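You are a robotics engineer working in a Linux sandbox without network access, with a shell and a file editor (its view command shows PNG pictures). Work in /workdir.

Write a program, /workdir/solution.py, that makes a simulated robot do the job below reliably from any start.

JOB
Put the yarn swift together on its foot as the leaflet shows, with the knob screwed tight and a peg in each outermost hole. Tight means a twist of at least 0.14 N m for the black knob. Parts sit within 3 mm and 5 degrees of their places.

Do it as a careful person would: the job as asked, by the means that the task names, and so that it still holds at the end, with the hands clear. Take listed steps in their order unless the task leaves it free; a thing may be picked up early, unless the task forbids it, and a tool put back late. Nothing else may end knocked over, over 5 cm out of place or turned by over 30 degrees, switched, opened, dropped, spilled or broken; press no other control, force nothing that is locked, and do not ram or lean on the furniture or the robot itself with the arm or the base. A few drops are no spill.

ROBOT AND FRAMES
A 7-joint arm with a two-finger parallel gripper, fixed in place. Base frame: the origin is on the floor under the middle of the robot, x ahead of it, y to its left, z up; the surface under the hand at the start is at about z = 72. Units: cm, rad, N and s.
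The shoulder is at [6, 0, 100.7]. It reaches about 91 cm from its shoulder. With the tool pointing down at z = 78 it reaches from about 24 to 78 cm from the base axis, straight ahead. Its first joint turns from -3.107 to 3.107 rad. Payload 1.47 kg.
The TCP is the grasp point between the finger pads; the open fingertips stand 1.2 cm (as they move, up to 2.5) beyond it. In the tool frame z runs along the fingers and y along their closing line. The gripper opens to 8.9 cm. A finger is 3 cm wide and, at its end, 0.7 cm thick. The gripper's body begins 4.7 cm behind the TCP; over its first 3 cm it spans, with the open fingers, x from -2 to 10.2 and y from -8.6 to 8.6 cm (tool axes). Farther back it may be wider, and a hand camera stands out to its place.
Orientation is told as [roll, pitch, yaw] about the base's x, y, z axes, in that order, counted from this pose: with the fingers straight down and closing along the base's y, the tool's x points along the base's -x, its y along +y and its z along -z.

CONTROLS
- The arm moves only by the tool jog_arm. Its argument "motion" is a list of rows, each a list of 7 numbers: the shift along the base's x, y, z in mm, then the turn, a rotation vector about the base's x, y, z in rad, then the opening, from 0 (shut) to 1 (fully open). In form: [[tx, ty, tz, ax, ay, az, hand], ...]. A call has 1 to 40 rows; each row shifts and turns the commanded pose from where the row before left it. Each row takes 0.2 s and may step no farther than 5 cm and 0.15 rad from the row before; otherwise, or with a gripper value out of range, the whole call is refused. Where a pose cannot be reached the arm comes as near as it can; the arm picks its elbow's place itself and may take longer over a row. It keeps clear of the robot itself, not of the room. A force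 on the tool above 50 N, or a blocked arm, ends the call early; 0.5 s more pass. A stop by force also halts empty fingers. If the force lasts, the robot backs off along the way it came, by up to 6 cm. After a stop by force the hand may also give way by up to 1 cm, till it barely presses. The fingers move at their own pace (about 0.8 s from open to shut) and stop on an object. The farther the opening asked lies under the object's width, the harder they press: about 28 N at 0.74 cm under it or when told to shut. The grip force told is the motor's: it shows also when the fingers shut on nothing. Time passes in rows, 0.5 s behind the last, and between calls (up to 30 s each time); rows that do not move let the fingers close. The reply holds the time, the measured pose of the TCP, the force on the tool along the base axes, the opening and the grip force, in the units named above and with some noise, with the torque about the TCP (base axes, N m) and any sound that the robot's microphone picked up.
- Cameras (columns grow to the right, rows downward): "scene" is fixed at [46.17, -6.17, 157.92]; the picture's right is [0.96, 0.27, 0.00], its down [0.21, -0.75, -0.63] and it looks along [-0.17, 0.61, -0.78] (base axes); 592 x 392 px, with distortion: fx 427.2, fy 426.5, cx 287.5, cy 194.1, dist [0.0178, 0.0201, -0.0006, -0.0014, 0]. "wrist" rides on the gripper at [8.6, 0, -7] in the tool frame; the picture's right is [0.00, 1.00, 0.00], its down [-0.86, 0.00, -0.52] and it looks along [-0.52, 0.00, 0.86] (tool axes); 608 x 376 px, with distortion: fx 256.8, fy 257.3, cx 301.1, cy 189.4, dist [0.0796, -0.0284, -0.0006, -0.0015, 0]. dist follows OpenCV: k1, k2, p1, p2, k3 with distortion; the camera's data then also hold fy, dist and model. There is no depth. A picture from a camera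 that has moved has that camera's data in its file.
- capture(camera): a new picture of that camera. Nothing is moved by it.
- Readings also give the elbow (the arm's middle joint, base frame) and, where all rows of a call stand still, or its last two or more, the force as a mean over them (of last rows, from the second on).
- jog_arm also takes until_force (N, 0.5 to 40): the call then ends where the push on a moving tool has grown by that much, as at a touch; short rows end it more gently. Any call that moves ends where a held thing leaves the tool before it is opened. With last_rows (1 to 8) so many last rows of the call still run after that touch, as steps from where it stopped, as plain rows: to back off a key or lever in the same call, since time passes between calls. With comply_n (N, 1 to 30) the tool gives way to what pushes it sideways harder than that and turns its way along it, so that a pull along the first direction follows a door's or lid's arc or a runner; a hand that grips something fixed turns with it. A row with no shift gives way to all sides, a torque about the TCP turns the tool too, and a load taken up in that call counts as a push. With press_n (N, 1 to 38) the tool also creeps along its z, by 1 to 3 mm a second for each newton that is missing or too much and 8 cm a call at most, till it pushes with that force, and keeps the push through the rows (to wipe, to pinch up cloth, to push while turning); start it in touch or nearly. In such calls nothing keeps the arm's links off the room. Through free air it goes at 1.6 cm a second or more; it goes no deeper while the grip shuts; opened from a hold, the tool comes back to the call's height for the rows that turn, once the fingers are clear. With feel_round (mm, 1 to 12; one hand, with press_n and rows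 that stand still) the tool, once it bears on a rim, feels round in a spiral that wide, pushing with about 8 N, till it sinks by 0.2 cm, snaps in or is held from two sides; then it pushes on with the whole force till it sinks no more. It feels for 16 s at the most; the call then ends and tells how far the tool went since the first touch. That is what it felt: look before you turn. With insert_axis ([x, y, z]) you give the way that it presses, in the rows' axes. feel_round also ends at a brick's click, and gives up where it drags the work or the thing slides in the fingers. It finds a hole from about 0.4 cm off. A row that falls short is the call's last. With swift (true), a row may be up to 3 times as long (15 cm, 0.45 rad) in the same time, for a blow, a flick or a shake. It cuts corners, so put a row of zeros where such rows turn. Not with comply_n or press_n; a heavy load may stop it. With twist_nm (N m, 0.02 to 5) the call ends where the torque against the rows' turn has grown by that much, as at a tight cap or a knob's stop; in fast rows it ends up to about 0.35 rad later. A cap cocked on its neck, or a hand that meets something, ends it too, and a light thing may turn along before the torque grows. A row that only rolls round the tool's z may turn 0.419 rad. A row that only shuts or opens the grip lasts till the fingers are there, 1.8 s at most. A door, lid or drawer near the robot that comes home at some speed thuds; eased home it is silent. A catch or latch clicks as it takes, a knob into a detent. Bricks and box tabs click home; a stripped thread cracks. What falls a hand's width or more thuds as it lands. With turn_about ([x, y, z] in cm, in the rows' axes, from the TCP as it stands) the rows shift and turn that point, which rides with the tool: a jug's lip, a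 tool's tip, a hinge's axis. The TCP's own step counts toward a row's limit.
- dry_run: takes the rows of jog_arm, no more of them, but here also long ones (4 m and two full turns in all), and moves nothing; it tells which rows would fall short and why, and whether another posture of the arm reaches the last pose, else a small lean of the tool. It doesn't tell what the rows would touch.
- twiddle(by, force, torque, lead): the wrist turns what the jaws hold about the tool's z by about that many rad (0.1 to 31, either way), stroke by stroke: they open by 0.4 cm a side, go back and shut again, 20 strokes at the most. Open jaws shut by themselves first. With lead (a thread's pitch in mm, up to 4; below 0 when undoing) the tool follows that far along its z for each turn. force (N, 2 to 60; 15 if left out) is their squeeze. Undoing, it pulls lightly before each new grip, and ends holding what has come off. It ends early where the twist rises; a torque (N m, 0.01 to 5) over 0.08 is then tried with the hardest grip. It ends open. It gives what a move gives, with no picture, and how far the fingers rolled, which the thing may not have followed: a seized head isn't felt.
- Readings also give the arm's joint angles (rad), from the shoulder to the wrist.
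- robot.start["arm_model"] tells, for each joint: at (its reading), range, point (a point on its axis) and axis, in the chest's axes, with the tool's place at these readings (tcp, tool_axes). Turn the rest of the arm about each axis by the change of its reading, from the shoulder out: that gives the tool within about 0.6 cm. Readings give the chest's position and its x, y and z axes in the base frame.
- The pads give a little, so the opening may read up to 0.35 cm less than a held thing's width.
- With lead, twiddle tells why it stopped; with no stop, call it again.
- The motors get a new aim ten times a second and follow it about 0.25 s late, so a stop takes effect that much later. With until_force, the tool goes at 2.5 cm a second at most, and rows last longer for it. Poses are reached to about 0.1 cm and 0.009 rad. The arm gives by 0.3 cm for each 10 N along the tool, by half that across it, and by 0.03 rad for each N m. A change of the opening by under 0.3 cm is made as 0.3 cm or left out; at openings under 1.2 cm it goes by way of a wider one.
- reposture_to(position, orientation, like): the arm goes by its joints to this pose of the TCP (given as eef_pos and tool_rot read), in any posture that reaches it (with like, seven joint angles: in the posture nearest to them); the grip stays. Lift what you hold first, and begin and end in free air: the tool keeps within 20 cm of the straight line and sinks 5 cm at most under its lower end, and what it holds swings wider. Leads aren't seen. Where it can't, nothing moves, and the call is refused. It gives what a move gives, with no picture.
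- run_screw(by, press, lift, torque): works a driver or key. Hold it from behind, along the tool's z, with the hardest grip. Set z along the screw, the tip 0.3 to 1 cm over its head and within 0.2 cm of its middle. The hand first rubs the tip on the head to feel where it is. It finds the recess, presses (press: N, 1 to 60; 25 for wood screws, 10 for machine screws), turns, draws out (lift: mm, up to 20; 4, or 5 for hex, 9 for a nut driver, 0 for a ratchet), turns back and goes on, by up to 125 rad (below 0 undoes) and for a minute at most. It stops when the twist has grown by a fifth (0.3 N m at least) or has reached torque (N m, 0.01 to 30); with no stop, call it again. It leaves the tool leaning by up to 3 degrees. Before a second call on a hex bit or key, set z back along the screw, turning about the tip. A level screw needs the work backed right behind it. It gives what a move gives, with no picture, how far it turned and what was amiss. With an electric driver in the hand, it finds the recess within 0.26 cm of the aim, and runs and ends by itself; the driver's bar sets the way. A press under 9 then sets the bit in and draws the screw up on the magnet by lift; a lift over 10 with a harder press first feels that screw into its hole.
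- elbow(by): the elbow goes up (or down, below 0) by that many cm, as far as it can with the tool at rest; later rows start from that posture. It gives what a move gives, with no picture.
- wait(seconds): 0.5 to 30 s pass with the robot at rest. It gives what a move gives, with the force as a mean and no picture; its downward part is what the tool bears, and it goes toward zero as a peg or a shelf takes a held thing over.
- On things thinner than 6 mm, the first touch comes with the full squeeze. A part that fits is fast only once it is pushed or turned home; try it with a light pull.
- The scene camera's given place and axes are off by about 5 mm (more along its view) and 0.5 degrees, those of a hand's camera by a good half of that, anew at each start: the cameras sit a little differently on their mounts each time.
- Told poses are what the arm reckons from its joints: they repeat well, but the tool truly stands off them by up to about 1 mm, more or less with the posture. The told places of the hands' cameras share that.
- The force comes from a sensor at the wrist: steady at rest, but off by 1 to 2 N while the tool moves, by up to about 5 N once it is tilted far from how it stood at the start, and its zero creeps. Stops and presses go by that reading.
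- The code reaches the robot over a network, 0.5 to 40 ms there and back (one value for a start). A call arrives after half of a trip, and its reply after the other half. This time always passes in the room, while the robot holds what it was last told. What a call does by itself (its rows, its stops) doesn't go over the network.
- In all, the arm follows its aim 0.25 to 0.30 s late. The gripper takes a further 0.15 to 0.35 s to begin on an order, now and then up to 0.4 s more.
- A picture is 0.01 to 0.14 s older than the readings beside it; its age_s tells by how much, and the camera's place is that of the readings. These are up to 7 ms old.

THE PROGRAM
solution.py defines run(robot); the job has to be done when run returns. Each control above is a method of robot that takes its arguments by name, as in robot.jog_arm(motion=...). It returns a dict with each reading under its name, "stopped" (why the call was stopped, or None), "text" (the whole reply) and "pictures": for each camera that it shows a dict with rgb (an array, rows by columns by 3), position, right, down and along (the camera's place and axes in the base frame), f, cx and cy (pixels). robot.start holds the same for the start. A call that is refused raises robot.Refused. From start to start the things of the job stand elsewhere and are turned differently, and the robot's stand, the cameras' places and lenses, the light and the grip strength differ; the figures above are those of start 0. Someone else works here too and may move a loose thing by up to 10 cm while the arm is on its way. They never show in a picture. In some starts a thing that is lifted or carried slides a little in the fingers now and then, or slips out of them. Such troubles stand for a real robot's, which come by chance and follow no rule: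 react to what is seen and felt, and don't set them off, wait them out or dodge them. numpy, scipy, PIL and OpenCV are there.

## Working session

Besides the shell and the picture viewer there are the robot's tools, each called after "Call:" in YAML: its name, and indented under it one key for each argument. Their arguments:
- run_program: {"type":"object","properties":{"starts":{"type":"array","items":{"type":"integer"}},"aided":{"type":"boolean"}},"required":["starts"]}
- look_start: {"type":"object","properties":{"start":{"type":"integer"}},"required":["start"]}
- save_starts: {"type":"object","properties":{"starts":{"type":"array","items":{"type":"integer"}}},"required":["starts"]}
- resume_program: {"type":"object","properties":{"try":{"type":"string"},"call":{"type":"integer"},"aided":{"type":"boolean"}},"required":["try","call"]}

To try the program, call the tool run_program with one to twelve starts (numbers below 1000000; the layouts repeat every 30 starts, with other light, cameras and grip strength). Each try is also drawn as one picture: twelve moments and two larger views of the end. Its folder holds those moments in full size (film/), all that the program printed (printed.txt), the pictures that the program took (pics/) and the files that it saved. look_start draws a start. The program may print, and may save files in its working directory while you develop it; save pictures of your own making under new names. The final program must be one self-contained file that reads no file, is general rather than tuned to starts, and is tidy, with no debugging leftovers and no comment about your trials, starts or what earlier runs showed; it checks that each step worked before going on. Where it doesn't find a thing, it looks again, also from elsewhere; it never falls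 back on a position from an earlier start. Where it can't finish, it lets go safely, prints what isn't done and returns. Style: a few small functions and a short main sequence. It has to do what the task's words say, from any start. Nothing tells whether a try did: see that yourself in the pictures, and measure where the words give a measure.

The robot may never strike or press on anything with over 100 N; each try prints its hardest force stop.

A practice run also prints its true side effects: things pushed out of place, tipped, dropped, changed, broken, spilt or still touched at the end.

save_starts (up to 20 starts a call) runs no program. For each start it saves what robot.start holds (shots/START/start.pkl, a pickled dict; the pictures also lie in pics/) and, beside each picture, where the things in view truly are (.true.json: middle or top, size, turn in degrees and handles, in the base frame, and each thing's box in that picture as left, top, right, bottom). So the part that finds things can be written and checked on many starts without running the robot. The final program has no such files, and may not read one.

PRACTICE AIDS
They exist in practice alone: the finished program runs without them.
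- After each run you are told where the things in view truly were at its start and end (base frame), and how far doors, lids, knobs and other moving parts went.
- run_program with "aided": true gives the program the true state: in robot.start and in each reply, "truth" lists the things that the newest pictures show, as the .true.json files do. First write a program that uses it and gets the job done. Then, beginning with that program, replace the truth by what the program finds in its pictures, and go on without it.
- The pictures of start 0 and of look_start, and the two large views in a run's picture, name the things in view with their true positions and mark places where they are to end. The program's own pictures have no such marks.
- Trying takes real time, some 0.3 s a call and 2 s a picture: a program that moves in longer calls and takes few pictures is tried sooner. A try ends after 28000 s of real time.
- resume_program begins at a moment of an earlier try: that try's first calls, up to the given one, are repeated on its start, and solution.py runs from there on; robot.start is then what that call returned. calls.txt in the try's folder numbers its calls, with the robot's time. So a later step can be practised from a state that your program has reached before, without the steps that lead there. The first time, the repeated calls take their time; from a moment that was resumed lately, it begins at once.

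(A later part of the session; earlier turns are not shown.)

```bash
cd /workdir && ls && wc -l src/*.py dev/hook.py && cat src/a_head.py src/b_view.py
```

```text
__pycache__
data
dev
pics
runs
shots
solution.py
src
start0
tmp
  161 src/a_head.py
  260 src/b_view.py
   84 src/c_find.py
  171 src/d_plan.py
   91 src/e_hand.py
  109 src/f_survey.py
  211 src/g_steps.py
   65 dev/hook.py
 1152 total
"""Put the yarn swift together: washer, dark arm, pale arm, knob, then four pegs.

The wrist camera is calibrated on the holes of the swift's arms. Every part is
found in its pictures, measured again in the fingers, set in place and checked.
Lengths are in cm, angles in rad.
"""
from dataclasses import dataclass, field, replace
from functools import cache, cached_property
from itertools import permutations, product

import cv2
import numpy as np
from scipy.ndimage import gaussian_filter1d, maximum_filter
from scipy.optimize import least_squares
from scipy.spatial.transform import Rotation

UP = np.array([0.0, 0.0, 1.0])
TABLE = 72.0

# The kit. Heights of seats are those of a part's underside.
ARM_HALF, ARM_WIDTH, ARM_HEIGHT, NOTCH = 18.5, 2.6, 1.8, 0.9
KIT = {"washer": 1, "dark": 1, "pale": 1, "knob": 1, "peg": 4}
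ARMS = ("dark", "pale")
HOLES = np.array([-16.2, -12.7, -9.2, 0.0, 9.2, 12.7, 16.2])
PEG_LENGTH, TENON, PEG_HEAD = 10.0, 1.5, 9.3
SPINDLE_TOP = TABLE + 8.7
CROSS_TOP = TABLE + 7.5
SEAT = {"washer": TABLE + 5.2, "dark": TABLE + 5.7, "pale": TABLE + 5.7,
        "knob": TABLE + 7.6, "peg": CROSS_TOP - TENON}
KNOB_ON_THREAD = TABLE + 8.33
TIGHT = 0.25  # N m, well over the 0.14 asked for
PEG_IN_BLOCK = TABLE + 0.5
WIDTH = {"washer": 3.4, "dark": ARM_WIDTH, "pale": ARM_WIDTH, "knob": 3.1, "peg": 1.7}
HOVER = {"washer": 5.0, "dark": 4.2, "pale": 4.2, "knob": 2.6, "peg": 4.0}  # above the seat, for the last look
LEAFLET_HALF, LEAFLET_DEPTH, LEAFLET_HEIGHT = 21.0, 19.3, 26.5

# The robot.
SHOULDER = np.array([6.0, 0.0, 100.7])
FULL_OPENING = 8.88
LONGEST_STRETCH = 63.3
DOWNWARD = np.diag([-1.0, 1.0, -1.0])
FINGER = [(0.7, 0.0, 1.9), (1.2, 1.9, 4.2), (2.0, 4.2, 5.6), (4.2, 5.6, 7.2)]  # thickness, from, to behind the tip


class Trouble(Exception):
    """A step did not go as planned; the hand is safe to open or to lift."""


# ------------------------------------------------------------------ geometry

def heading(angle):
    return np.array([np.cos(angle), np.sin(angle), 0.0])


def bearing(vector):
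    return np.arctan2(vector[1], vector[0])


def wrapped(angle, period=2 * np.pi):
    return (angle + period / 2) % period - period / 2


def turn(vector):
    return Rotation.from_rotvec(vector).as_matrix()


def at_height(point, z):
    return np.array([point[0], point[1], z])


def apart(a, b):
    """Distance as seen from above."""
    return np.linalg.norm(a[..., :2] - b[..., :2], axis=-1)


@dataclass
class Pose:
    """A place and its axes. Parts have their origin in the middle of the underside."""
    at: np.ndarray
    axes: np.ndarray = field(default_factory=lambda: np.eye(3))

    def place(self, points):
        return self.at + np.asarray(points, float) @ self.axes.T

    def local(self, points):
        return (points - self.at) @ self.axes

    def __matmul__(self, other):
        return Pose(self.place(other.at), self.axes @ other.axes)

    def inverse(self):
        return Pose(-self.at @ self.axes, self.axes.T)

    def nudged(self, step):
        """Shifted and turned by six numbers along its own axes."""
        return self @ Pose(step[:3], turn(step[3:6]))

    def raised(self, height):
        return Pose(self.at + height * UP, self.axes)

    @property
    def angle(self):
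        return bearing(self.axes[:, 0])

    @property
    def tilt(self):
        return np.arccos(np.clip(self.axes[2, 2], -1, 1))


def flat(point, angle=0.0):
    return Pose(np.array(point, float), turn(angle * UP))


def turned(*profile):
    """Surface points of a convex turned piece, from (radius, height) pairs."""
    angles = np.linspace(0, 2 * np.pi, 48, endpoint=False)
    return np.array([[r * np.cos(a), r * np.sin(a), h] for r, h in profile for a in angles])


BAR = np.array([[x, side * y, z] for x in np.linspace(-ARM_HALF, ARM_HALF, 38) for side in (-1, 1)
                for y, z in ((1.2, 0.0), (1.3, 0.1), (1.3, 1.7), (1.2, 1.8))])
SHAPE = {
    "dark": [BAR], "pale": [BAR], "cross": [BAR, BAR[:, [1, 0, 2]]],
    "foot": [turned((6.0, 0.2), (6.22, 0.9), (6.1, 1.4))],
    "washer": [turned((1.7, 0.0), (1.7, 0.5))],
    "knob": [turned((1.53, 0.33), (1.53, 1.6), (1.3, 1.95))],
    "peg": [turned((0.88, 1.5), (0.82, 1.9), (0.68, 2.3)), turned((0.68, 2.0), (0.68, 9.0)),
            turned((0.68, 8.6), (0.88, PEG_HEAD), (0.5, PEG_LENGTH))],
}


def hole_points(kind):
    """Middles of the holes on the upper side of an arm or of the whole cross."""
    if kind not in ARMS + ("cross",):
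        return np.zeros((0, 3))
    if kind == "cross":
        points = hole_points("pale")[HOLES != 0]
        return np.vstack([points, points[:, [1, 0, 2]]])
    points = np.c_[HOLES, 0 * HOLES, np.full(len(HOLES), ARM_HEIGHT)]
    points[HOLES == 0, 2] -= NOTCH if kind == "dark" else 0
    return points


def fingertip(width):
    """How far the fingertips stand beyond the TCP at an opening."""
    return np.sqrt(5.5 ** 2 - (width / 2 - 0.9) ** 2) - 3.0


def finger_boxes(width):
    """The fingers as boxes in the tool frame, each a list of (low, high) for x, y and z."""
    tip = fingertip(width)
    return [[(-1.5, 1.5), (side * width / 2, side * (width / 2 + thick)), (tip - to, tip - start)]
            for side in (-1, 1) for thick, start, to in FINGER]


def leaflet_corners(leaflet):
    """The leaflet's pose lies on the middle of its lower edge, with x pointing behind it."""
    return leaflet.place([[depth, side * (LEAFLET_HALF + 0.5), z] for side in (-1, 1)
                          for depth, z in ((0, 0), (LEAFLET_DEPTH, LEAFLET_HEIGHT), (LEAFLET_DEPTH, 0))])


# ------------------------------------------------------------------ pictures

def ramp(values, low, high):
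    return np.clip((values - low) / (high - low), 0, 1)


class View:
    """One picture with its camera. Colours are logarithms, counted from the table's blue."""

    def __init__(self, picture, mount=np.zeros(6)):
        left, _, right = np.linalg.svd(np.c_[picture["right"], picture["down"], picture["along"]])
        self.told = Pose(np.array(picture["position"], float), left @ right)
        self.camera = self.told.nudged(mount)
        self.focal = np.array([picture["f"], picture.get("fy", picture["f"])])
        self.middle = np.array([picture["cx"], picture["cy"]]) - 0.5
        self.lens = np.array(picture.get("dist", np.zeros(5)), float)
        self.rgb = cv2.GaussianBlur(np.asarray(picture["rgb"], np.float32), (0, 0), 0.6)
        self.seen = np.ones(self.rgb.shape[:2], np.float32)

    @cached_property
    def colour(self):
        red, green, blue = np.moveaxis(np.log(self.rgb + 8), 2, 0)
        warm, lit = red - blue, self.rgb[..., 1] > 45
        table = lit & (warm < np.percentile(warm[lit], 3) + 0.12)
        shades = {"red": red - green, "yellow": green - blue, "warm": warm, "light": green, "wood": red}
        return {name: shade - np.median(shade[table]) for name, shade in shades.items()}

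    def shade(self, name):
        """A colour channel, or how much each pixel looks like a material (0 to 1)."""
        c = self.colour
        if name not in c:
            neutral = ramp(c["warm"], 0.08, 0.16) * ramp(c["warm"], 0.6, 0.45)
            c[name] = {
                "table": lambda: ramp(c["warm"], 0.2, 0.1),
                "white": lambda: neutral * ramp(c["light"], 0.05, 0.3),
                "black": lambda: neutral * ramp(c["light"], -0.1, -0.4),
                "orange": lambda: ramp(c["red"], 0.42, 0.54),
                "gold": lambda: ramp(c["yellow"] - c["red"], 0.35, 0.6),
                "timber": lambda: ramp(c["warm"], 0.3, 0.55),
                "dull": lambda: -c["light"] - 2 * np.minimum(abs(c["warm"] - 0.33), 0.35),
            }[name]()
        return c[name]

    def project(self, points, camera=None):
        inside = (camera or self.camera).local(points)
        xy = inside[..., :2] / np.maximum(inside[..., 2:], 0.1)
        x, y = xy[..., :1], xy[..., 1:]
        k1, k2, p1, p2, k3 = self.lens
        r2 = np.minimum(x * x + y * y, 2.6)
        bent = xy * (1 + r2 * (k1 + r2 * (k2 + r2 * k3)) + 2 * np.clip(p1 * y + p2 * x, -0.1, 0.1))
        return (bent + r2 * [p2, p1]) * self.focal + self.middle

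    def read(self, image, pixels):
        pixels = np.asarray(pixels, np.float32)
        flat_pixels = pixels.reshape(-1, pixels.shape[-2], 2)
        values = cv2.remap(image, flat_pixels[..., 0], flat_pixels[..., 1], cv2.INTER_LINEAR)
        return values.reshape(pixels.shape[:-1] + image.shape[2:])

    def sample(self, names, points):
        """The named shades at these points of the room (0 where hidden), then whether they are seen."""
        pixels = self.project(points)
        seen = self.read(self.seen, pixels)
        return [self.read(self.shade(name), pixels) * seen for name in names] + [seen]

    def hide(self, corners):
        """Leave out what a convex body covers."""
        pairs = np.array(list(permutations(corners, 2)))
        points = np.vstack([pairs[:, 0] * t + pairs[:, 1] * (1 - t) for t in np.linspace(0.5, 1, 8)])
        points = points[self.camera.local(points)[:, 2] > 1.5]
        if len(points) > 2:
            hull = cv2.convexHull(self.project(points).astype(np.int32))
            cv2.fillConvexPoly(self.seen, hull, 0)
            cv2.polylines(self.seen, [hull], True, 0, 5)


def floor_grid(middle, half, step, z):
    ticks = np.arange(-half, half + step / 2, step)
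    x, y = np.meshgrid(ticks + middle[0], ticks + middle[1])
    return np.dstack([x, y, np.full_like(x, z)])


def ring_mean(image, inner, outer, step):
    reach = int(outer / step)
    radius = step * np.hypot(*np.mgrid[-reach:reach + 1, -reach:reach + 1])
    kernel = ((radius >= inner) & (radius <= outer)).astype(np.float32)
    return cv2.filter2D(image, -1, kernel / kernel.sum())


def peaks(score, grid, least, spacing):
    """(score, point) of the local maxima, best first, no two of them closer than spacing."""
    found = []
    rows, columns = np.nonzero((score > least) & (score == maximum_filter(score, 5)))
    for row, column in sorted(zip(rows, columns), key=lambda index: -score[index])[:400]:
        if all(apart(grid[row, column], point) > spacing for _, point in found):
            found.append((score[row, column], grid[row, column]))
    return found


def falling(profiles):
    """How much each profile falls from one sample to the next."""
    return -gaussian_filter1d(profiles, 3, axis=1, order=1, mode="nearest")


def steepest(slopes, ticks):
    """The tick at which each row of slopes is greatest."""
    near = abs(np.arange(len(ticks)) - slopes.argmax(1)[:, None]) <= 8
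    weight = np.clip(slopes - 0.6 * slopes.max(1, keepdims=True), 0, None) * near + 1e-12
    return (weight * ticks).sum(1) / weight.sum(1)


# ------------------------------------------------------------------ measuring

FINE = 0.2
# The shade that falls at a part's outline, and by how much per pixel at least.
OUTLINE_SHADE = {"washer": ("yellow", 0.06), "knob": ("dull", 0.06), "peg": ("red", 0.025),
                 **dict.fromkeys(("foot", "cross") + ARMS, ("warm", 0.07))}


def outline(view, kind, pose):
    """Points of a part, in its own frame, that form its outline, with the normals there."""
    hulls, points, normals = [], [np.zeros((0, 3))], [np.zeros((0, 2))]
    for piece in SHAPE[kind]:
        seen_from = view.camera.local(pose.place(piece))
        piece = piece[np.hypot(*seen_from[:, :2].T) < 1.6 * seen_from[:, 2]]
        if len(piece) > 2:
            pixels = view.project(pose.place(piece)).astype(np.float32)
            order = cv2.convexHull(pixels, returnPoints=False)[:, 0]
            hulls.append((piece[order], pixels[order]))
    for corners, pixels in hulls:
        side = np.roll(pixels, -1, 0) - pixels
        length = np.linalg.norm(side, axis=1) + 1e-6
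        ends = np.cumsum(length)
        marks = np.linspace(0, ends[-1], int(np.clip(ends[-1] / 2, 12, 200)), endpoint=False)
        k = np.searchsorted(ends, marks, "right")
        share = 1 - ((ends[k] - marks) / length[k])[:, None]
        free = [all(cv2.pointPolygonTest(other, tuple(pixel), True) < -0.5
                    for _, other in hulls if other is not pixels) for pixel in pixels[k] + share * side[k]]
        points.append((corners[k] + share * (np.roll(corners, -1, 0)[k] - corners[k]))[free])
        normals.append((side[k, ::-1] * [1, -1] / length[k, None])[free])
    return np.vstack(points), np.vstack(normals)


def outline_marks(view, kind, pose, reach):
    """Edges sought within reach of a part's outline. From afar they are told by the part's shade, then by any contrast.

    Rows hold the point, the normal, the pixel (nan where none is found) and whether the shade is right there.
    """
    points, normals = outline(view, kind, pose)
    if not len(points):
        return np.zeros((0, 8))
    pixels = view.project(pose.place(points))
    span = max(3.0, reach * view.focal[0] / np.linalg.norm(pose.at - view.camera.at))
    ticks = np.arange(-span, span, 0.25)
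    lines = pixels[:, None] + ticks[:, None] * normals[:, None]
    name, least = OUTLINE_SHADE[kind]
    slopes = 4 * falling(view.read(view.shade(name), lines)) / least
    right_shade = slopes.max(1) > 1
    if reach < FINE:
        slopes = np.linalg.norm(falling(view.read(view.rgb, lines)), axis=2) * np.exp(-(ticks / span) ** 2)
    offsets = np.where(slopes.max(1) > 1, steepest(slopes, ticks), np.nan)
    inside = np.all((pixels > span) & (pixels < np.array(view.seen.shape[::-1]) - span - 1), axis=1)
    marks = np.c_[points, normals, pixels + offsets[:, None] * normals, right_shade]
    return marks[inside & (view.read(view.seen, pixels) > 0.5)]


def centre_hole(view, point, axes):
    """The exact middle of the hole near a point, in the plane of axes; nan if it is not round."""
    rim = np.array([heading(a) for a in np.linspace(0, 2 * np.pi, 32, endpoint=False)])
    ticks = np.arange(0.15, 0.85, 0.0125)
    design = np.c_[rim[:, :2], np.ones(len(rim))]
    for _ in range(4):
        colours = np.log(view.read(view.rgb, view.project(point + (rim @ axes.T)[:, None] * ticks[:, None])) + 8)
        unlike_wood = np.linalg.norm(colours - colours[:, -8:].mean(1, keepdims=True), axis=-1)
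        radii = steepest(falling(np.tanh(unlike_wood / 0.6)), ticks)
        good = np.ones(len(rim), bool)
        for limit in (0.12, 0.08, 0.05):
            circle = np.linalg.lstsq(design[good], radii[good], rcond=None)[0]
            good = abs(design @ circle - radii) < limit
        point = point + axes[:, :2] @ circle[:2]
    return point if good.mean() > 0.7 and 0.35 < circle[2] < 0.62 else np.full(3, np.nan)


def hole_scores(view, grid, step):
    """How much each point of a grid looks like a dark hole in wood, and how light the wood is."""
    wood, timber, seen = view.sample(["wood", "timber"], grid)
    around = ring_mean(wood, 0.65, 1.0, step)
    uneven = np.sqrt(np.abs(ring_mean(wood * wood, 0.65, 1.0, step) - around ** 2))
    score = around - ring_mean(wood, 0, 0.3, step) - uneven
    fits = (ring_mean(timber, 0.65, 1.0, step) > 0.4) & (ring_mean(seen, 0, 1.0, step) > 0.98)
    return score * fits, around


def hole_marks(view, kind, pose, reach=0.0):
    """The holes of an arm, in the form of outline_marks. With reach, the darkest spot that near is taken."""
    marks = []
    for hole in hole_points(kind):
        near, sight = pose.place(hole), view.camera.at - pose.place(hole)
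        if (sight @ pose.axes[:, 2] < 0.55 * np.linalg.norm(sight) or np.linalg.norm(sight) > 52
                or view.sample([], pose.place(hole + floor_grid((0, 0), 0.6, 0.6, 0)))[0].min() < 1):
            continue
        if reach:
            grid = pose.place(hole + floor_grid((0, 0), reach + 1.0, 0.1, 0.0))
            near = grid[10:-10, 10:-10].reshape(-1, 3)[hole_scores(view, grid, 0.1)[0][10:-10, 10:-10].argmax()]
        pixel = view.project(centre_hole(view, near, pose.axes))
        marks += [[*hole, *normal, *pixel, True] for normal in ((1, 0), (0, 1), (-1, 0), (0, -1))]
    return np.reshape(marks, (-1, 8))


def misfit(view, pose, marks, camera=None):
    """How many pixels each mark lies inside the part's outline."""
    return ((view.project(pose.place(marks[:, :3]), camera) - marks[:, 5:7]) * marks[:, 3:5]).sum(1)


def measure(kind, pose, views, slack, reach=0.8):
    """Fit a part to its edges and holes. slack gives how far each of its six freedoms may be off.

    Returns the pose and the share of the sought marks that agree with it.
    """
    scale, guess = np.r_[slack, 0.7], np.zeros(7)
    for search in (reach, reach, max(reach / 2, FINE), 0.15, 0.12):
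        near = pose.nudged(guess * scale)
        marks = [outline_marks(view, kind, near, search) for view in views]
        if search < FINE:
            marks = [np.vstack([edges] + [hole_marks(view, kind, near)] * 4) for view, edges in zip(views, marks)]

        def errors(x):
            moved = pose.nudged(x * scale)
            return np.concatenate([misfit(view, moved, m) + x[6] * scale[6] for view, m in zip(views, marks)])

        soft = 0.4 + 6 * (search - 0.12)
        guess = least_squares(lambda x: np.r_[0.7 * soft * np.arctan(np.nan_to_num(errors(x)) / soft), x], guess).x
    agreeing = (abs(errors(guess)) < 1.0) * np.vstack(marks)[:, 7]
    return pose.nudged(guess * scale), agreeing.sum() / max(len(agreeing), 20)


def calibrate(views, arms):
    """The camera's error on its mount, from the arms' holes seen from several sides; and the misfit."""
    slide = np.array([1, 1, 0, 0, 0, 1.0])
    guess = np.zeros(6 + 6 * len(arms))

    def placed(x):
        return {kind: pose.nudged(step * slide) for (kind, pose), step in zip(arms.items(), x[6:].reshape(-1, 6))}

    for reach in (1.4, 0.4):
        marks = [(view, kind, hole_marks(view, kind, pose, reach))
                 for view in views for kind, pose in placed(guess).items()]

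        def errors(x):
            poses = placed(x)
            found = np.concatenate([misfit(v, poses[k], m, v.told.nudged(x[:6])) for v, k, m in marks])
            return found[np.isfinite(found)]

        guess = least_squares(lambda x: np.r_[errors(x), 0.3 * x[:3], 15 * x[3:6], 0.01 * x[6:]],
                              guess, loss="soft_l1", f_scale=0.3).x
        for view in views:
            view.camera = view.told.nudged(guess[:6])
    left = abs(errors(guess))
    return guess[:6], np.percentile(left, 85) if len(left) > 120 else np.inf
```

```bash
cd /workdir && cat src/c_find.py src/d_plan.py
```

```text
# ------------------------------------------------------------------ finding

def find_foot(view):
    """The orange disc on the blue table, or None."""
    step = 0.5
    grid = floor_grid((10, 0), 85, step, TABLE + 1.2)
    warm, table, _ = view.sample(["warm", "table"], grid)
    warm = np.minimum(warm, 1.0)
    score = ring_mean(warm, 0, 5.5, step) - ring_mean(warm, 7, 9, step)
    found = peaks(score * (ring_mean(table, 7, 11, step) > 0.25), grid, 0.5, 10)
    return flat(at_height(found[0][1], TABLE)) if found else None


def find_leaflet(views, foot):
    """The leaflet's lower edge: a white border of known length that faces the foot. Or None."""
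    step, best, found = 0.4, 0.4, None
    across, deep = np.meshgrid(np.arange(-45, 45, step), np.arange(7, 40, step))
    points = np.dstack([deep, across, 0 * deep])
    for angle in bearing(foot.at - SHOULDER) + np.radians(np.arange(-60, 61, 1.5)):
        frame = flat(foot.at, angle)
        white, seen = np.sum([v.sample(["white"], frame.place(points)) for v in views], axis=0)
        white = cv2.blur(white / np.maximum(seen, 1), (int(2 * LEAFLET_HALF / step), 2))
        score = white[3:] - white[:-3]
        if score.max() > best:
            best = score.max()
            found = flat(frame.place(points[1:-2].reshape(-1, 3)[score.argmax()]), angle)
    return found


def find_arm(kind, views, foot, z=TABLE):
    """The arm with its underside at height z, by the pattern of its holes: a list of one pose or none."""
    grid = floor_grid(foot.at, 55, 0.12, z + ARM_HEIGHT)
    bar = np.array([[x, y, ARM_HEIGHT] for x in np.arange(-18, 18.1, 1.0) for y in (-0.8, 0.8)])
    guesses = []
    for view in views:
        score, wood = hole_scores(view, grid, 0.12)
        right_tone = (wood > 0.42) if kind == "pale" else (wood < 0.42)
        holes = np.array([point for _, point in peaks(score * right_tone, grid, 0.2, 1.5)[:40]])
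        for first, second in permutations(holes, 2):
            for inner, outer in ((4, 5), (5, 6), (4, 6)):
                if abs(apart(first, second) - HOLES[outer] + HOLES[inner]) < 0.4:
                    angle = bearing(second - first)
                    pose = flat(at_height(first - HOLES[inner] * heading(angle), z), angle)
                    hits = np.sum(apart(pose.place(hole_points(kind))[:, None], holes).min(1) < 0.6)
                    timber, seen = np.sum([v.sample(["timber"], pose.place(bar)) for v in views], axis=0)
                    guesses.append((hits + 12 * timber.sum() / max(seen.sum(), 1), pose))
    score, pose = max(guesses, key=lambda guess: guess[0], default=(0, None))
    return [pose] if score > 11.5 else []


def find_cross(views, foot):
    """The direction of the dark arm on the spindle: a list of one angle or none."""
    angles = np.radians(np.arange(0, 180, 1.0))
    bar = np.array([[x, y, CROSS_TOP - TABLE] for x in np.r_[-18:-6.5, 7:18.5] for y in (-0.9, 0.9)])
    points = np.array([flat(foot.at, angle).place(bar) for angle in angles])
    timber, wood, seen = np.sum([view.sample(["timber", "wood"], points) for view in views], axis=(0, 3))
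    score = (timber - np.maximum(wood - 0.3 * seen, 0)) / np.maximum(seen, 1)
    score = gaussian_filter1d(score, 1.5, mode="wrap")
    return [angles[score.argmax()]] if score.max() > 0.6 else []


def find_discs(kind, views, foot):
    """Places where the washer or the knob seems to lie, the likeliest first."""
    step, name, z = 0.25, {"washer": "gold", "knob": "black"}[kind], {"washer": 1.0, "knob": 1.3}[kind]
    grid = floor_grid(foot.at, 50, step, TABLE + z)
    scores = []
    for view in views:
        shade, table, _ = view.sample([name, "table"], grid)
        score = ring_mean(shade, 0, 1.4, step) - ring_mean(shade, 2.4, 3.2, step)
        scores.append(score * (ring_mean(table, 0, 8, step) > 0.15))
    score = 0.7 * np.max(scores, axis=0) + 0.3 * np.mean(scores, axis=0)
    return [flat(at_height(point, TABLE + 0.4)) for _, point in peaks(score, grid, 0.3, 3)]


def find_standing_pegs(views, foot):
    """Pegs in their block: places whose whole upright line looks orange from every side."""
    heights = PEG_IN_BLOCK + np.linspace(2.3, 9.7, 7)
    grid = floor_grid(foot.at, 36, 0.2, PEG_IN_BLOCK)
    orange, seen = np.sum([view.sample(["orange"], grid + (z - PEG_IN_BLOCK) * UP)
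                           for view in views for z in heights], axis=0)
    score = cv2.GaussianBlur(orange / np.maximum(seen, 2 * len(heights)), (0, 0), 1.5)
    return [flat(point) for _, point in peaks(score * (apart(grid, foot.at) > 8), grid, 0.6, 2.8)]




# ------------------------------------------------------------------ room and reach

def tool(at, facing, lean=0.0, roll=0.0):
    """A pose of the TCP. The camera is on the side that it faces; lean tips the fingers that way."""
    return Pose(np.array(at, float), Rotation.from_euler("xyz", [roll, lean, facing + np.pi]).as_matrix() @ DOWNWARD)


def tool_angles(pose):
    """(facing, lean, roll), with facing counted so that the wrist never turns through its stop."""
    roll, lean, yaw = Rotation.from_matrix(pose.axes @ DOWNWARD).as_euler("xyz")
    outward = bearing(pose.at - SHOULDER)
    return np.array([outward + wrapped(yaw + np.pi - outward), lean, roll])


def wrist_twist(pose):
    return abs(tool_angles(pose)[0] - bearing(pose.at - SHOULDER))


def stretch(pose):
    """The distance that upper arm and forearm have to span."""
    along = pose.axes[:, 2]
    wrist = pose.at - 24.7 * along - SHOULDER
    return np.hypot(wrist @ along, np.linalg.norm(np.cross(wrist, along)) - 7.6)


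def within_reach(pose):
    """The pose, drawn toward the shoulder as far as need be."""
    while stretch(pose) > LONGEST_STRETCH:
        pose = Pose(pose.at - 0.3 * heading(bearing(pose.at - SHOULDER)), pose.axes)
    return pose


def between(start, end, step):
    """Poses on the straight way from start to end, a row's step apart."""
    first, last = tool_angles(start), tool_angles(end)
    count = int(max(np.linalg.norm(end.at - start.at) / step, np.linalg.norm(last - first) / 0.12)) + 1
    return [tool(start.at + t * (end.at - start.at), *(first + t * (last - first)))
            for t in np.arange(1, count + 1) / count]


# For collisions, a body is a set of upright cylinders: rows of x, y, z, radius and half height.
BULK = {
    "foot": [(0, 0, top / 2, radius, top / 2) for radius, top in ((6.3, 1.5), (5, 1.9), (3.2, 3), (2.1, 5.2), (0.5, 8.7))],
    "washer": [(0, 0, 0.25, 1.7, 0.25)],
    "knob": [(0, 0, 1.0, 1.55, 1.0)],
    "peg": [(0, 0, z, 0.88, 0.88) for z in np.linspace(0.88, 9.12, 6)],
    "block": [(0, 0, 0.5, 2.0, 1.0)],
    **dict.fromkeys(ARMS, [(x, 0, 0.9, 1.4, 0.9) for x in np.linspace(-17.3, 17.3, 29)]),
}


@cache
def hand_bulk(opening):
    """The fingers, the gripper's body with the camera, and the wrist, in the tool frame."""
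    rows = []
    for thick, start, end in FINGER:
        radius = min(thick / 2, 0.75)
        for x, out, back in product(np.linspace(radius - 1.5, 1.5 - radius, 4), {radius, thick - radius},
                                    (start + radius, end - radius)):
            rows += [(x, side * (opening / 2 + out), fingertip(opening) - back, radius, radius) for side in (-1, 1)]
    rows += [(x, y, -5.7, 1.0, 1.0) for x, y in product(np.linspace(-1, 9.2, 7), np.linspace(-4, 4, 6))]
    rows += [(x, y, -10.2, 2.5, 2.5) for x, y in product(np.linspace(-2, 8.2, 4), np.linspace(-4.2, 4.2, 4))]
    return np.array(rows + [(0, 0, z, 6.5, 6.5) for z in (-17, -25)])


@dataclass(eq=False)
class Part:
    kind: str
    pose: Pose

    def bulk(self, frame=Pose(np.zeros(3))):
        rows = np.array(BULK[self.kind], float)
        return np.c_[(frame @ self.pose).place(rows[:, :3]), rows[:, 3:]]


@dataclass
class Bench:
    """What is known of the table. Fitted parts turn with the cross and are given in its frame."""
    foot: Pose
    cross: Pose = None
    leaflet: Pose = None
    loose: list = field(default_factory=list)
    fitted: list = field(default_factory=list)
    views: list = field(default_factory=list)

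    def obstacles(self, but=None):
        return np.vstack([Part("foot", self.foot).bulk()] + [part.bulk(self.cross) for part in self.fitted]
                         + [part.bulk() for part in self.loose if part is not but])

    def hand_gaps(self, pose, opening, obstacles):
        """As gaps, for the hand at a pose; the last column is the sloping leaflet."""
        rows = hand_bulk(opening)
        body = np.c_[pose.place(rows[:, :3]), rows[:, 3:]]
        beside, above = gaps(body, obstacles)
        depth, side, height = self.leaflet.local(body[:, :3]).T
        slope = np.minimum((depth + body[:, 3] + 1.0) / LEAFLET_DEPTH, 1.0) * LEAFLET_HEIGHT
        return np.c_[beside, abs(side) - body[:, 3] - LEAFLET_HALF - 1.5], np.c_[above, height - body[:, 3] / 2 - slope]


def of_kind(parts, *kinds):
    return [part for part in parts if part.kind in kinds]


def gaps(body, obstacles):
    """How far each cylinder of a body stays beside, and above, each obstacle."""
    beside = apart(body[:, None], obstacles) - body[:, 3:4] - obstacles[:, 3]
    return beside, body[:, 2:3] - body[:, 4:5] - obstacles[:, 2] - obstacles[:, 4]


def lift_needed(beside, above):
    return np.max(1.2 - above[beside < 1.5], initial=0.0)


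# ------------------------------------------------------------------ choosing grips

# Where the pads take a part (in its frame), how far behind the fingertips that lies, and the opening before.
HOLD = {"washer": ((0, 0, 0.25), 0.28, 4.8), "knob": ((0, 0, 1.2), 0.55, 4.6), "peg": ((0, 0, PEG_HEAD), 1.7, 2.8),
        "dark": ((-2.0, 0, 0.9), 0.65, 4.2), "pale": ((-3.2, 0, 0.9), 0.65, 4.2)}
SPINS = np.radians(np.arange(0, 360, 10))


def rating(bench, pose, opening, obstacles):
    """How good a pose of the hand is: free of things, upright and easy on the wrist. Below 0 it is unfit."""
    if max(stretch(pose), stretch(pose.raised(12))) > LONGEST_STRETCH or wrist_twist(pose) > 2.3:
        return -9.0
    room = np.maximum(*bench.hand_gaps(pose, opening, obstacles)).min()
    return min(room, 1.2) * (1 - 0.7 * abs(tool_angles(pose)[1])) * (1 - 0.08 * wrist_twist(pose))


def grip_at(part, facing, lean):
    """The pose of the TCP that takes a part, with the fingertips clear of the table."""
    point, inset, _ = HOLD[part.kind]
    frame = flat(part.pose.at, facing) if part.kind in ARMS else part.pose
    axes = tool(part.pose.at, facing, lean).axes
    tips = frame.place(point) + inset * axes[:, 2]
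    tips[2] = max(tips[2], TABLE + (0.12 if part.kind == "washer" else 0.22) + 1.5 * abs(np.sin(lean)))
    return Pose(tips - fingertip(WIDTH[part.kind]) * axes[:, 2], axes)


def in_fingers(grip, part):
    """The part in the frame of a tool that has shut on it, which centres and squares it."""
    seen = grip.inverse() @ part.pose
    pitch = np.arctan2(-seen.axes[0, 2], -seen.axes[2, 2])
    return Part(part.kind, Pose(seen.at * [1, 0, 1], turn([0, pitch, 0]) @ DOWNWARD))


def best_seat(bench, load, seats):
    """Of a part's equal seats, the one that suits the hand best, with its rating."""
    obstacles = bench.obstacles()
    hovering = [(bench.cross @ seat @ load.pose.inverse()).raised(HOVER[load.kind]) for seat in seats]
    scores = [rating(bench, pose, HOLD[load.kind][2], obstacles) for pose in hovering]
    return max(scores), seats[np.argmax(scores)]


def best_grip(bench, part, seats=None):
    """(rating, facing, lean) of the best grip on a part from which one of the seats is reached."""
    obstacles = bench.obstacles(but=part)
    facings = part.pose.angle + np.array([0, np.pi]) if part.kind in ARMS else SPINS
    leans = (0.0, 0.1, 0.2) if part.kind == "washer" else np.arange(0, 0.65, 0.1)
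    rated = [(rating(bench, grip_at(part, facing, lean), HOLD[part.kind][2], obstacles), facing, lean)
             for lean in leans for facing in facings]
    feasible = {}
    for score, facing, lean in sorted(rated, reverse=True):
        load = in_fingers(grip_at(part, facing, lean), part)
        if seats is not None and lean not in feasible:
            feasible[lean] = best_seat(bench, load, seats)[0] > 0.2
        if score > 0.05 and feasible.get(lean, True):
            return score, facing, lean
    return -9.0, 0.0, 0.0
```

```bash
cd /workdir && cat src/e_hand.py src/f_survey.py src/g_steps.py
```

```text
# ------------------------------------------------------------------ the hand

class Hand:
    """Moves, grips and takes pictures. What it holds, its load, is given in the tool frame."""

    def __init__(self, robot):
        self.robot, self.reading = robot, robot.start
        self.opening, self.mount, self.load = FULL_OPENING, np.zeros(6), None

    @property
    def pose(self):
        roll, lean, yaw = self.reading["tool_rot"]
        return tool(self.reading["eef_pos"], yaw - np.pi, lean, roll)

    @property
    def width(self):
        return self.reading["gripper_width"]

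    @property
    def held(self):
        return self.pose @ self.load.pose

    def follow(self, corners, step, **options):
        """Go straight from corner to corner. Returns whether something stopped the hand."""
        poses = [self.pose]
        for corner in corners:
            poses += between(poses[-1], corner, step) + [corner]
        rows = [[*10 * (b.at - a.at), *Rotation.from_matrix(b.axes @ a.axes.T).as_rotvec(), self.opening / FULL_OPENING]
                for a, b in zip(poses, poses[1:] + poses[-1:])]
        for first in range(0, len(rows), 40):
            self.reading = self.robot.jog_arm(motion=np.array(rows[first:first + 40]).tolist(), **options)
            if self.load and self.width < WIDTH[self.load.kind] - 0.7:
                self.load = None
                raise Trouble("a part slipped out of the fingers")
            if self.reading["stopped"]:
                return True
        return False

    def move(self, *corners, step=3.5):
        if self.follow(corners, step) or np.linalg.norm(self.pose.at - corners[-1].at) > 1.0:
            raise Trouble("the hand did not get where it should")

    def bring(self, goal):
        """Put the load exactly at a pose."""
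        self.move(goal @ self.load.pose.inverse(), step=1.5)
        for _ in range(3):
            error = goal.at - self.held.at
            if np.linalg.norm(error) > 0.025:
                self.move(Pose(self.pose.at + error, self.pose.axes))

    def lower(self, goal, force=4.0, step=0.16):
        """Go down to a pose of the TCP, or until something is touched. Returns whether it was."""
        return self.follow([goal, goal], step, until_force=force)

    def feel_round(self):
        """Ease the load over a step on the spindle."""
        self.reading = self.robot.jog_arm(motion=[[0.0] * 7] * 3, press_n=4.0, feel_round=1.5, insert_axis=[0, 0, -1])

    def open_to(self, opening):
        self.opening, self.load = opening, None
        self.reading = self.robot.jog_arm(motion=[[0.0] * 6 + [opening / FULL_OPENING]] * 3)

    def look(self):
        view = View(self.robot.capture(camera="wrist")["pictures"]["wrist"], self.mount)
        for box in finger_boxes(self.width):
            view.hide(self.pose.place(list(product(*box))))
        return view


def travel(hand, bench, goal):
    """Go to a pose over all that is in the way, and no higher. An arm is first drawn away from the leaflet."""
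    corners, obstacles = [hand.pose, goal], bench.obstacles()
    if hand.load and hand.load.kind in ARMS:
        behind = bench.leaflet.axes[:, 0]
        corners.insert(1, Pose(hand.pose.at - max((hand.held.at - bench.foot.at) @ behind, 0) * behind, hand.pose.axes))
    level = [Pose(at_height(corner.at, max(hand.pose.at[2], goal.at[2])), corner.axes) for corner in corners]
    lift = 0.0
    for pose in [pose for start, end in zip(level, level[1:]) for pose in between(start, end, 1.5)]:
        lift = max(lift, lift_needed(*bench.hand_gaps(pose, max(hand.opening, round(hand.width)), obstacles)))
        if hand.load:
            lift = max(lift, lift_needed(*gaps(hand.load.bulk(pose), obstacles)))
    hand.move(*[within_reach(corner.raised(lift)) for corner in level], goal)


def look_from(hand, bench, pose):
    """A picture from a pose, or from as near to it as there is room."""
    pose = within_reach(pose)
    travel(hand, bench, within_reach(pose.raised(lift_needed(*bench.hand_gaps(pose, hand.opening, bench.obstacles())))))
    return hand.look()


# ------------------------------------------------------------------ looking over the table

# How far a part's first guess may be off, in each of its six freedoms.
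ON_TABLE = {"washer": [1, 1, 1, 0, 0, 0], "knob": [1, 1, 0.5, 0, 0, 0], "peg": [0.4, 0.4, 0, 0, 0, 0],
            **dict.fromkeys(ARMS, [1, 1, 0, 0, 0, 0.05])}


def overviews(hand, bench, attempt):
    """Pictures of the table from the left, the middle and the right; every attempt from other places."""
    outward = bench.leaflet.angle if bench.leaflet else bearing(bench.foot.at - SHOULDER)
    frame = flat(bench.foot.at + 5 * bool(attempt) * heading(2.4 * attempt), outward)
    hand.opening = FULL_OPENING
    views = []
    for ahead, aside, facing, lean in ((-4, 20, np.pi / 2, 0), (2, 3, 0, 0.12), (-3, -18, -np.pi / 2, 0)):
        pose = within_reach(tool(frame.place([ahead, aside, 34]), outward + facing, lean))
        hand.move(within_reach(Pose(at_height(hand.pose.at, pose.at[2]), hand.pose.axes)), pose)
        views.append(hand.look())
    return views


def sight(kind, views, foot):
    """The loose parts of a kind that the pictures show."""
    if kind == "peg":
        guesses = find_standing_pegs(views, foot)
    elif kind in ARMS:
        guesses = find_arm(kind, views, foot)
    else:
        guesses = find_discs(kind, views, foot)[:3]
    fits = [measure(kind, guess, views, ON_TABLE[kind]) for guess in guesses]
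    return [Part(kind, pose) for pose, share in fits if share > 0.4][:KIT[kind]]


def sight_cross(bench, views, reach=0.5):
    """Measure the spindle's place and how the arms on it have turned and tipped. Returns whether they show."""
    foot, share = measure("foot", bench.foot, views, [0.1, 0.1, 0, 0, 0, 0], 0.3)
    cross = flat(at_height((foot if share > 0.3 else bench.foot).at, SEAT["dark"]), bench.cross.angle)
    arms = len(of_kind(bench.fitted, *ARMS))
    if arms:
        cross, share = measure("dark" if arms == 1 else "cross", cross, views, [0.03, 0.03, 0.05, 0.02, 0.02, 0.2], reach)
    if share > 0.4:
        bench.cross = cross
    return share > 0.4


def is_seated(bench, part):
    """Whether the last overviews show a part in its seat."""
    seat = bench.cross @ part.pose
    pose, share = measure(part.kind, seat, bench.views, [0.1, 0.1, 0.5, 0.02, 0.02, 0.02 * (part.kind in ARMS)])
    return share > 0.35 and np.linalg.norm(pose.at - seat.at) < 0.35


def survey(hand, bench, placed=None):
    """Find the leaflet, the cross and all loose parts, and see whether a part just placed sits.

    While something is missing, look again from elsewhere.
    """
    for attempt in range(4):
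        bench.views = overviews(hand, bench, attempt)
        bench.leaflet = find_leaflet(bench.views, bench.foot) or bench.leaflet
        for view in bench.views:
            view.hide(leaflet_corners(bench.leaflet))
        if placed and placed not in bench.fitted:
            bench.fitted.append(placed)
        if of_kind(bench.fitted, *ARMS):
            for angle in find_cross(bench.views, bench.foot):
                bench.cross = flat(bench.cross.at, bench.cross.angle + wrapped(angle - bench.cross.angle, np.pi))
            sight_cross(bench, bench.views)
        if placed and not is_seated(bench, placed):
            bench.fitted.remove(placed)
        bench.loose = [part for kind in KIT if len(of_kind(bench.fitted, kind)) < KIT[kind]
                       for part in sight(kind, bench.views, bench.foot)]
        bench.loose += [Part("block", peg.pose) for peg in of_kind(bench.loose, "peg")]
        missing = [kind for kind in KIT if len(of_kind(bench.loose + bench.fitted, kind)) < KIT[kind]]
        if not missing:
            return
    raise Trouble("not found: " + ", ".join(missing))


def get_bearings(hand):
    """Find the foot and the leaflet, and calibrate the wrist camera."""
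    foot = find_foot(View(hand.robot.start["pictures"]["scene"]))
    outward = bearing(foot.at - SHOULDER)
    above = within_reach(tool(foot.at + 34 * UP, outward))
    hand.reading = hand.robot.reposture_to(position=above.at.tolist(), orientation=[0.0, 0.0, float(outward - np.pi)],
                                           like=[float(outward), 0.3, 0.0, 1.4, 0.0, 1.1, 0.0])
    bench = Bench(foot)
    for attempt in range(4):
        views = overviews(hand, bench, attempt)
        bench.foot = measure("foot", find_foot(views[1]) or bench.foot, views, [1, 1, 0, 0, 0, 0], 1.2)[0]
        bench.leaflet = find_leaflet(views, bench.foot)
        if bench.leaflet is None:
            continue
        for view in views:
            view.hide(leaflet_corners(bench.leaflet))
        arms = {kind: pose for kind in ARMS for pose in find_arm(kind, views, bench.foot)}
        if not arms:
            continue
        nearest = min(arms.values(), key=lambda arm: apart(arm.at, SHOULDER))
        outward = bearing(nearest.at - SHOULDER)
        for facing in outward + np.array([-np.pi / 2, 0, np.pi / 2]):
            views.append(look_from(hand, bench, tool(nearest.at - 6 * heading(outward) + 21 * UP, facing)))
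        hand.mount, misfit_px = calibrate(views, arms)
        bench.foot, share = measure("foot", bench.foot, views, [1, 1, 0, 0, 0, 0], 1.0)
        if misfit_px < 0.5 and share > 0.5:
            bench.cross = flat(at_height(bench.foot.at, SEAT["dark"]))
            return bench
    raise Trouble("the foot, the leaflet or the arms are not to be made out")


# ------------------------------------------------------------------ taking and fitting parts

IN_HAND = {"washer": [0.3, 0.3, 0.05, 0, 0, 0], "knob": [0.3, 0.3, 0.05, 0, 0, 0], "peg": [0.15, 0.15, 0.15, 0.02, 0.02, 0],
           **dict.fromkeys(ARMS, [0.5, 0.05, 0.05, 0, 0.01, 0.005])}
ENTRY = {"washer": 3.5, "dark": 3.0, "pale": 2.1, "knob": 1.1, "peg": TENON}  # above the seat, a part meets its mate
CAUGHT = {"washer": 0.3, "dark": 0.3, "pale": 0.3, "knob": 0.92, "peg": 0.2}  # this near the seat it has found it
SEARCH = [np.zeros(3)] * 2 + [radius * heading(a) for radius, count in ((0.16, 6), (0.32, 12))
                              for a in np.linspace(0, 2 * np.pi, count, endpoint=False)]


def pick(hand, bench, part, seats=None):
    """Measure a loose part from both sides and from just above, take it and lift it off."""
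    score, facing, lean = best_grip(bench, part, seats)
    if score < 0:
        raise Trouble(f"no room to take the {part.kind}")
    above = grip_at(part, facing, lean).raised(10)
    views = [look_from(hand, bench, above.nudged(np.array([0, side, 0, 0, 0, 0]))) for side in (-7, 7)]
    part.pose, share = measure(part.kind, part.pose, views, ON_TABLE[part.kind], 0.6)
    score, facing, lean = best_grip(bench, part, seats)
    if share < 0.4 or score < 0:
        raise Trouble(f"the {part.kind} is not where it was")
    hand.opening = HOLD[part.kind][2]
    travel(hand, bench, grip_at(part, facing, lean).raised(4.5))
    if measure(part.kind, part.pose, [hand.look()], 0.1 * np.array(ON_TABLE[part.kind]), 0.3)[1] < 0.35:
        raise Trouble(f"the {part.kind} has moved")
    if hand.lower(grip_at(part, facing, lean), force=5.0, step=0.3):
        raise Trouble(f"the fingers met something at the {part.kind}")
    hand.open_to(0.0)
    if abs(hand.width - WIDTH[part.kind]) > 0.35:
        hand.open_to(HOLD[part.kind][2])
        raise Trouble(f"the fingers missed the {part.kind}")
    bench.loose.remove(part)
    hand.load = in_fingers(hand.pose, part)
    hand.move(hand.pose.raised(3.0), step=1.0)


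def sight_load(hand, view):
    """Measure how the part sits in the fingers."""
    pose, share = measure(hand.load.kind, hand.held, [view], IN_HAND[hand.load.kind], 0.4)
    if share > 0.35:
        hand.load.pose = hand.pose.inverse() @ pose
    return share > 0.35


def let_go(hand):
    hand.open_to(HOLD[hand.load.kind][2])


def sink(hand, seat):
    """Lower the load from just above its seat. Returns whether it got there."""
    kind = hand.load.kind
    for _ in range(3):
        height = seat.local(hand.held.at)[2]
        hand.lower(Pose(hand.pose.at - height * seat.axes[:, 2], hand.pose.axes), force=3.0)
        height = seat.local(hand.held.at)[2]
        if height < CAUGHT[kind] or height > ENTRY[kind] - 0.5 or kind == "peg":
            break
        hand.feel_round()
    return seat.local(hand.held.at)[2] < CAUGHT[kind]


def insert(hand, bench, seats):
    """Carry the load to the best of its seats and lower it in, feeling round if it misses."""
    kind, seat = hand.load.kind, best_seat(bench, hand.load, seats)[1]

    def over(height, offset=np.zeros(3)):
        return bench.cross @ seat @ flat(height * UP + offset)

    travel(hand, bench, over(HOVER[kind]) @ hand.load.pose.inverse())
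    for offset in SEARCH:
        view = hand.look()
        sight_load(hand, view)
        sight_cross(bench, [view], 0.8)
        hand.bring(over(ENTRY[kind] + 0.4, offset))
        if sink(hand, over(0.02)):
            let_go(hand)
            return Part(kind, seat)
        hand.move(over(HOVER[kind]) @ hand.load.pose.inverse(), step=1.0)
    raise Trouble(f"the {kind} does not find its seat")


def tighten(hand, bench):
    """Screw the knob down from straight above until the twist rises."""
    knob = Part("knob", flat(at_height(bench.cross.at, KNOB_ON_THREAD)))
    grip = grip_at(knob, tool_angles(hand.pose)[0], 0.0)
    hand.move(grip, step=0.5)
    hand.move(grip)
    for _ in range(5):
        hand.reading = hand.robot.twiddle(by=15.0, force=15.0, torque=TIGHT, lead=1.25)
        hand.opening = hand.width
        if "twist" in (hand.reading["stopped"] or ""):
            break
    else:
        raise Trouble("the knob does not come tight")
    if abs(grip.at[2] - hand.pose.at[2] - (KNOB_ON_THREAD - SEAT["knob"])) > 0.35:
        raise Trouble("the knob has not run down its thread")


def fit(hand, bench, kind, seats):
    """Take a part of a kind and set it in. Returns it as it should now sit."""
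    part = max(of_kind(bench.loose, kind), key=lambda part: best_grip(bench, part, seats)[0])
    pick(hand, bench, part, seats)
    part = insert(hand, bench, seats)
    if kind == "knob":
        tighten(hand, bench)
    hand.move(hand.pose.raised(4.0), step=1.0)
    return part


def cross_merit(bench, angle, knob):
    """How well a cross at this angle keeps clear of the pegs and the loose arms and lets the hand get at the knob."""
    trial = replace(bench, cross=flat(bench.cross.at, angle), fitted=[Part(kind, SEATS[kind][0]) for kind in ARMS],
                    loose=of_kind(bench.loose, "peg", "block", "knob"))
    arms = np.vstack([arm.bulk(trial.cross) for arm in trial.fitted])
    to_pegs = min([gaps(arms, peg.bulk())[0].min() for peg in of_kind(bench.loose, "peg")], default=9.0)
    to_pale = min([gaps(trial.fitted[0].bulk(trial.cross), arm.bulk())[0].min() for arm in of_kind(bench.loose, "pale")])
    farthest = apart(trial.cross.place(hole_points("cross")), SHOULDER).max()
    to_knob = best_grip(trial, knob)[0] if knob else 1.0
    return min(to_pegs / 3, to_pale / 1.5, to_knob / 0.7, 1.0) + 0.01 * to_pegs - 0.02 * (farthest - apart(bench.foot.at, SHOULDER) - 12)


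def best_cross(bench, knob):
    return max((cross_merit(bench, angle, knob), angle) for angle in np.radians(np.arange(0, 180, 7.5)))


def free_spot(bench):
    """A place on the bare table, near the foot, that stays free when the cross is on."""
    spots = [bench.cross.place(radius * heading(angle)) for radius in (11, 13, 15, 17, 19)
             for angle in np.radians([a + b for a in (45, 135, 225, 315) for b in (-12, 0, 12)])]
    spots = [at_height(spot, TABLE) for spot in spots]
    disc = np.array([radius * heading(angle) for radius in (1.5, 3, 4.5) for angle in SPINS[::3]])

    def merit(spot):
        table, seen = np.sum([view.sample(["table"], spot + disc) for view in bench.views], axis=0)
        room = gaps(Part("knob", flat(spot)).bulk(), bench.obstacles())[0].min()
        to_leaflet = -bench.leaflet.local(spot)[0]
        return 10 * table.sum() / max(seen.sum(), 1) + 0.3 * min(room, 5, to_leaflet - 6) - 0.02 * apart(spot, SHOULDER)

    return max(spots, key=merit)


def put_down(hand, bench):
    """Set the load down on a free spot of the table."""
    goal = Pose(free_spot(bench), hand.held.axes) @ hand.load.pose.inverse()
    travel(hand, bench, goal.raised(2.0))
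    hand.lower(goal.raised(-0.1))
    let_go(hand)
    hand.move(hand.pose.raised(4.0), step=1.0)


def lay_out_cross(hand, bench):
    """Choose how the cross is to stand; move the knob aside if it would be in the way."""
    knob = of_kind(bench.loose, "knob")[0]
    merit, angle = best_cross(bench, knob)
    if merit < 0.8:
        bench.cross = flat(bench.cross.at, best_cross(bench, None)[1])
        pick(hand, bench, knob)
        put_down(hand, bench)
        survey(hand, bench)
    else:
        bench.cross = flat(bench.cross.at, angle)


def spun(point):
    return [flat(point, angle) for angle in SPINS]


SEATS = {"washer": spun((SEAT["washer"] - SEAT["dark"]) * UP), "knob": spun((SEAT["knob"] - SEAT["dark"]) * UP),
         "dark": [flat(0 * UP, angle) for angle in (0, np.pi)], "pale": [flat(0 * UP, angle) for angle in (np.pi / 2, -np.pi / 2)]}


def peg_holes(bench):
    """The outermost holes in opposite pairs, so that the cross stays level; the one nearest to the block comes last."""
    holes = [HOLES[-1] * heading(k * np.pi / 2) + (SEAT["peg"] - SEAT["dark"]) * UP for k in range(4)]
    block = np.mean([peg.pose.at for peg in of_kind(bench.loose, "peg")], axis=0)
    last = np.argmin(apart(bench.cross.place(holes), block))
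    return [holes[(last + k) % 4] for k in (1, 3, 2, 0)]


def insist(hand, bench, kind, seats):
    """Fit a part and see that it sits; after trouble, look over the table and try again."""
    for _ in range(5):
        part = None
        try:
            part = fit(hand, bench, kind, seats)
        except Trouble as trouble:
            print(f"{trouble}; looking again")
            if hand.load:
                put_down(hand, bench)
        survey(hand, bench, part)
        if part in bench.fitted:
            return
    raise Trouble(f"the {kind} is not fitted")


def run(robot):
    hand = Hand(robot)
    try:
        bench = get_bearings(hand)
        survey(hand, bench)
        insist(hand, bench, "washer", SEATS["washer"])
        lay_out_cross(hand, bench)
        for kind in ("dark", "pale", "knob"):
            insist(hand, bench, kind, SEATS[kind])
        for hole in peg_holes(bench):
            insist(hand, bench, "peg", spun(hole))
        print("done")
    except Trouble as trouble:
        print("Not done:", trouble)
```

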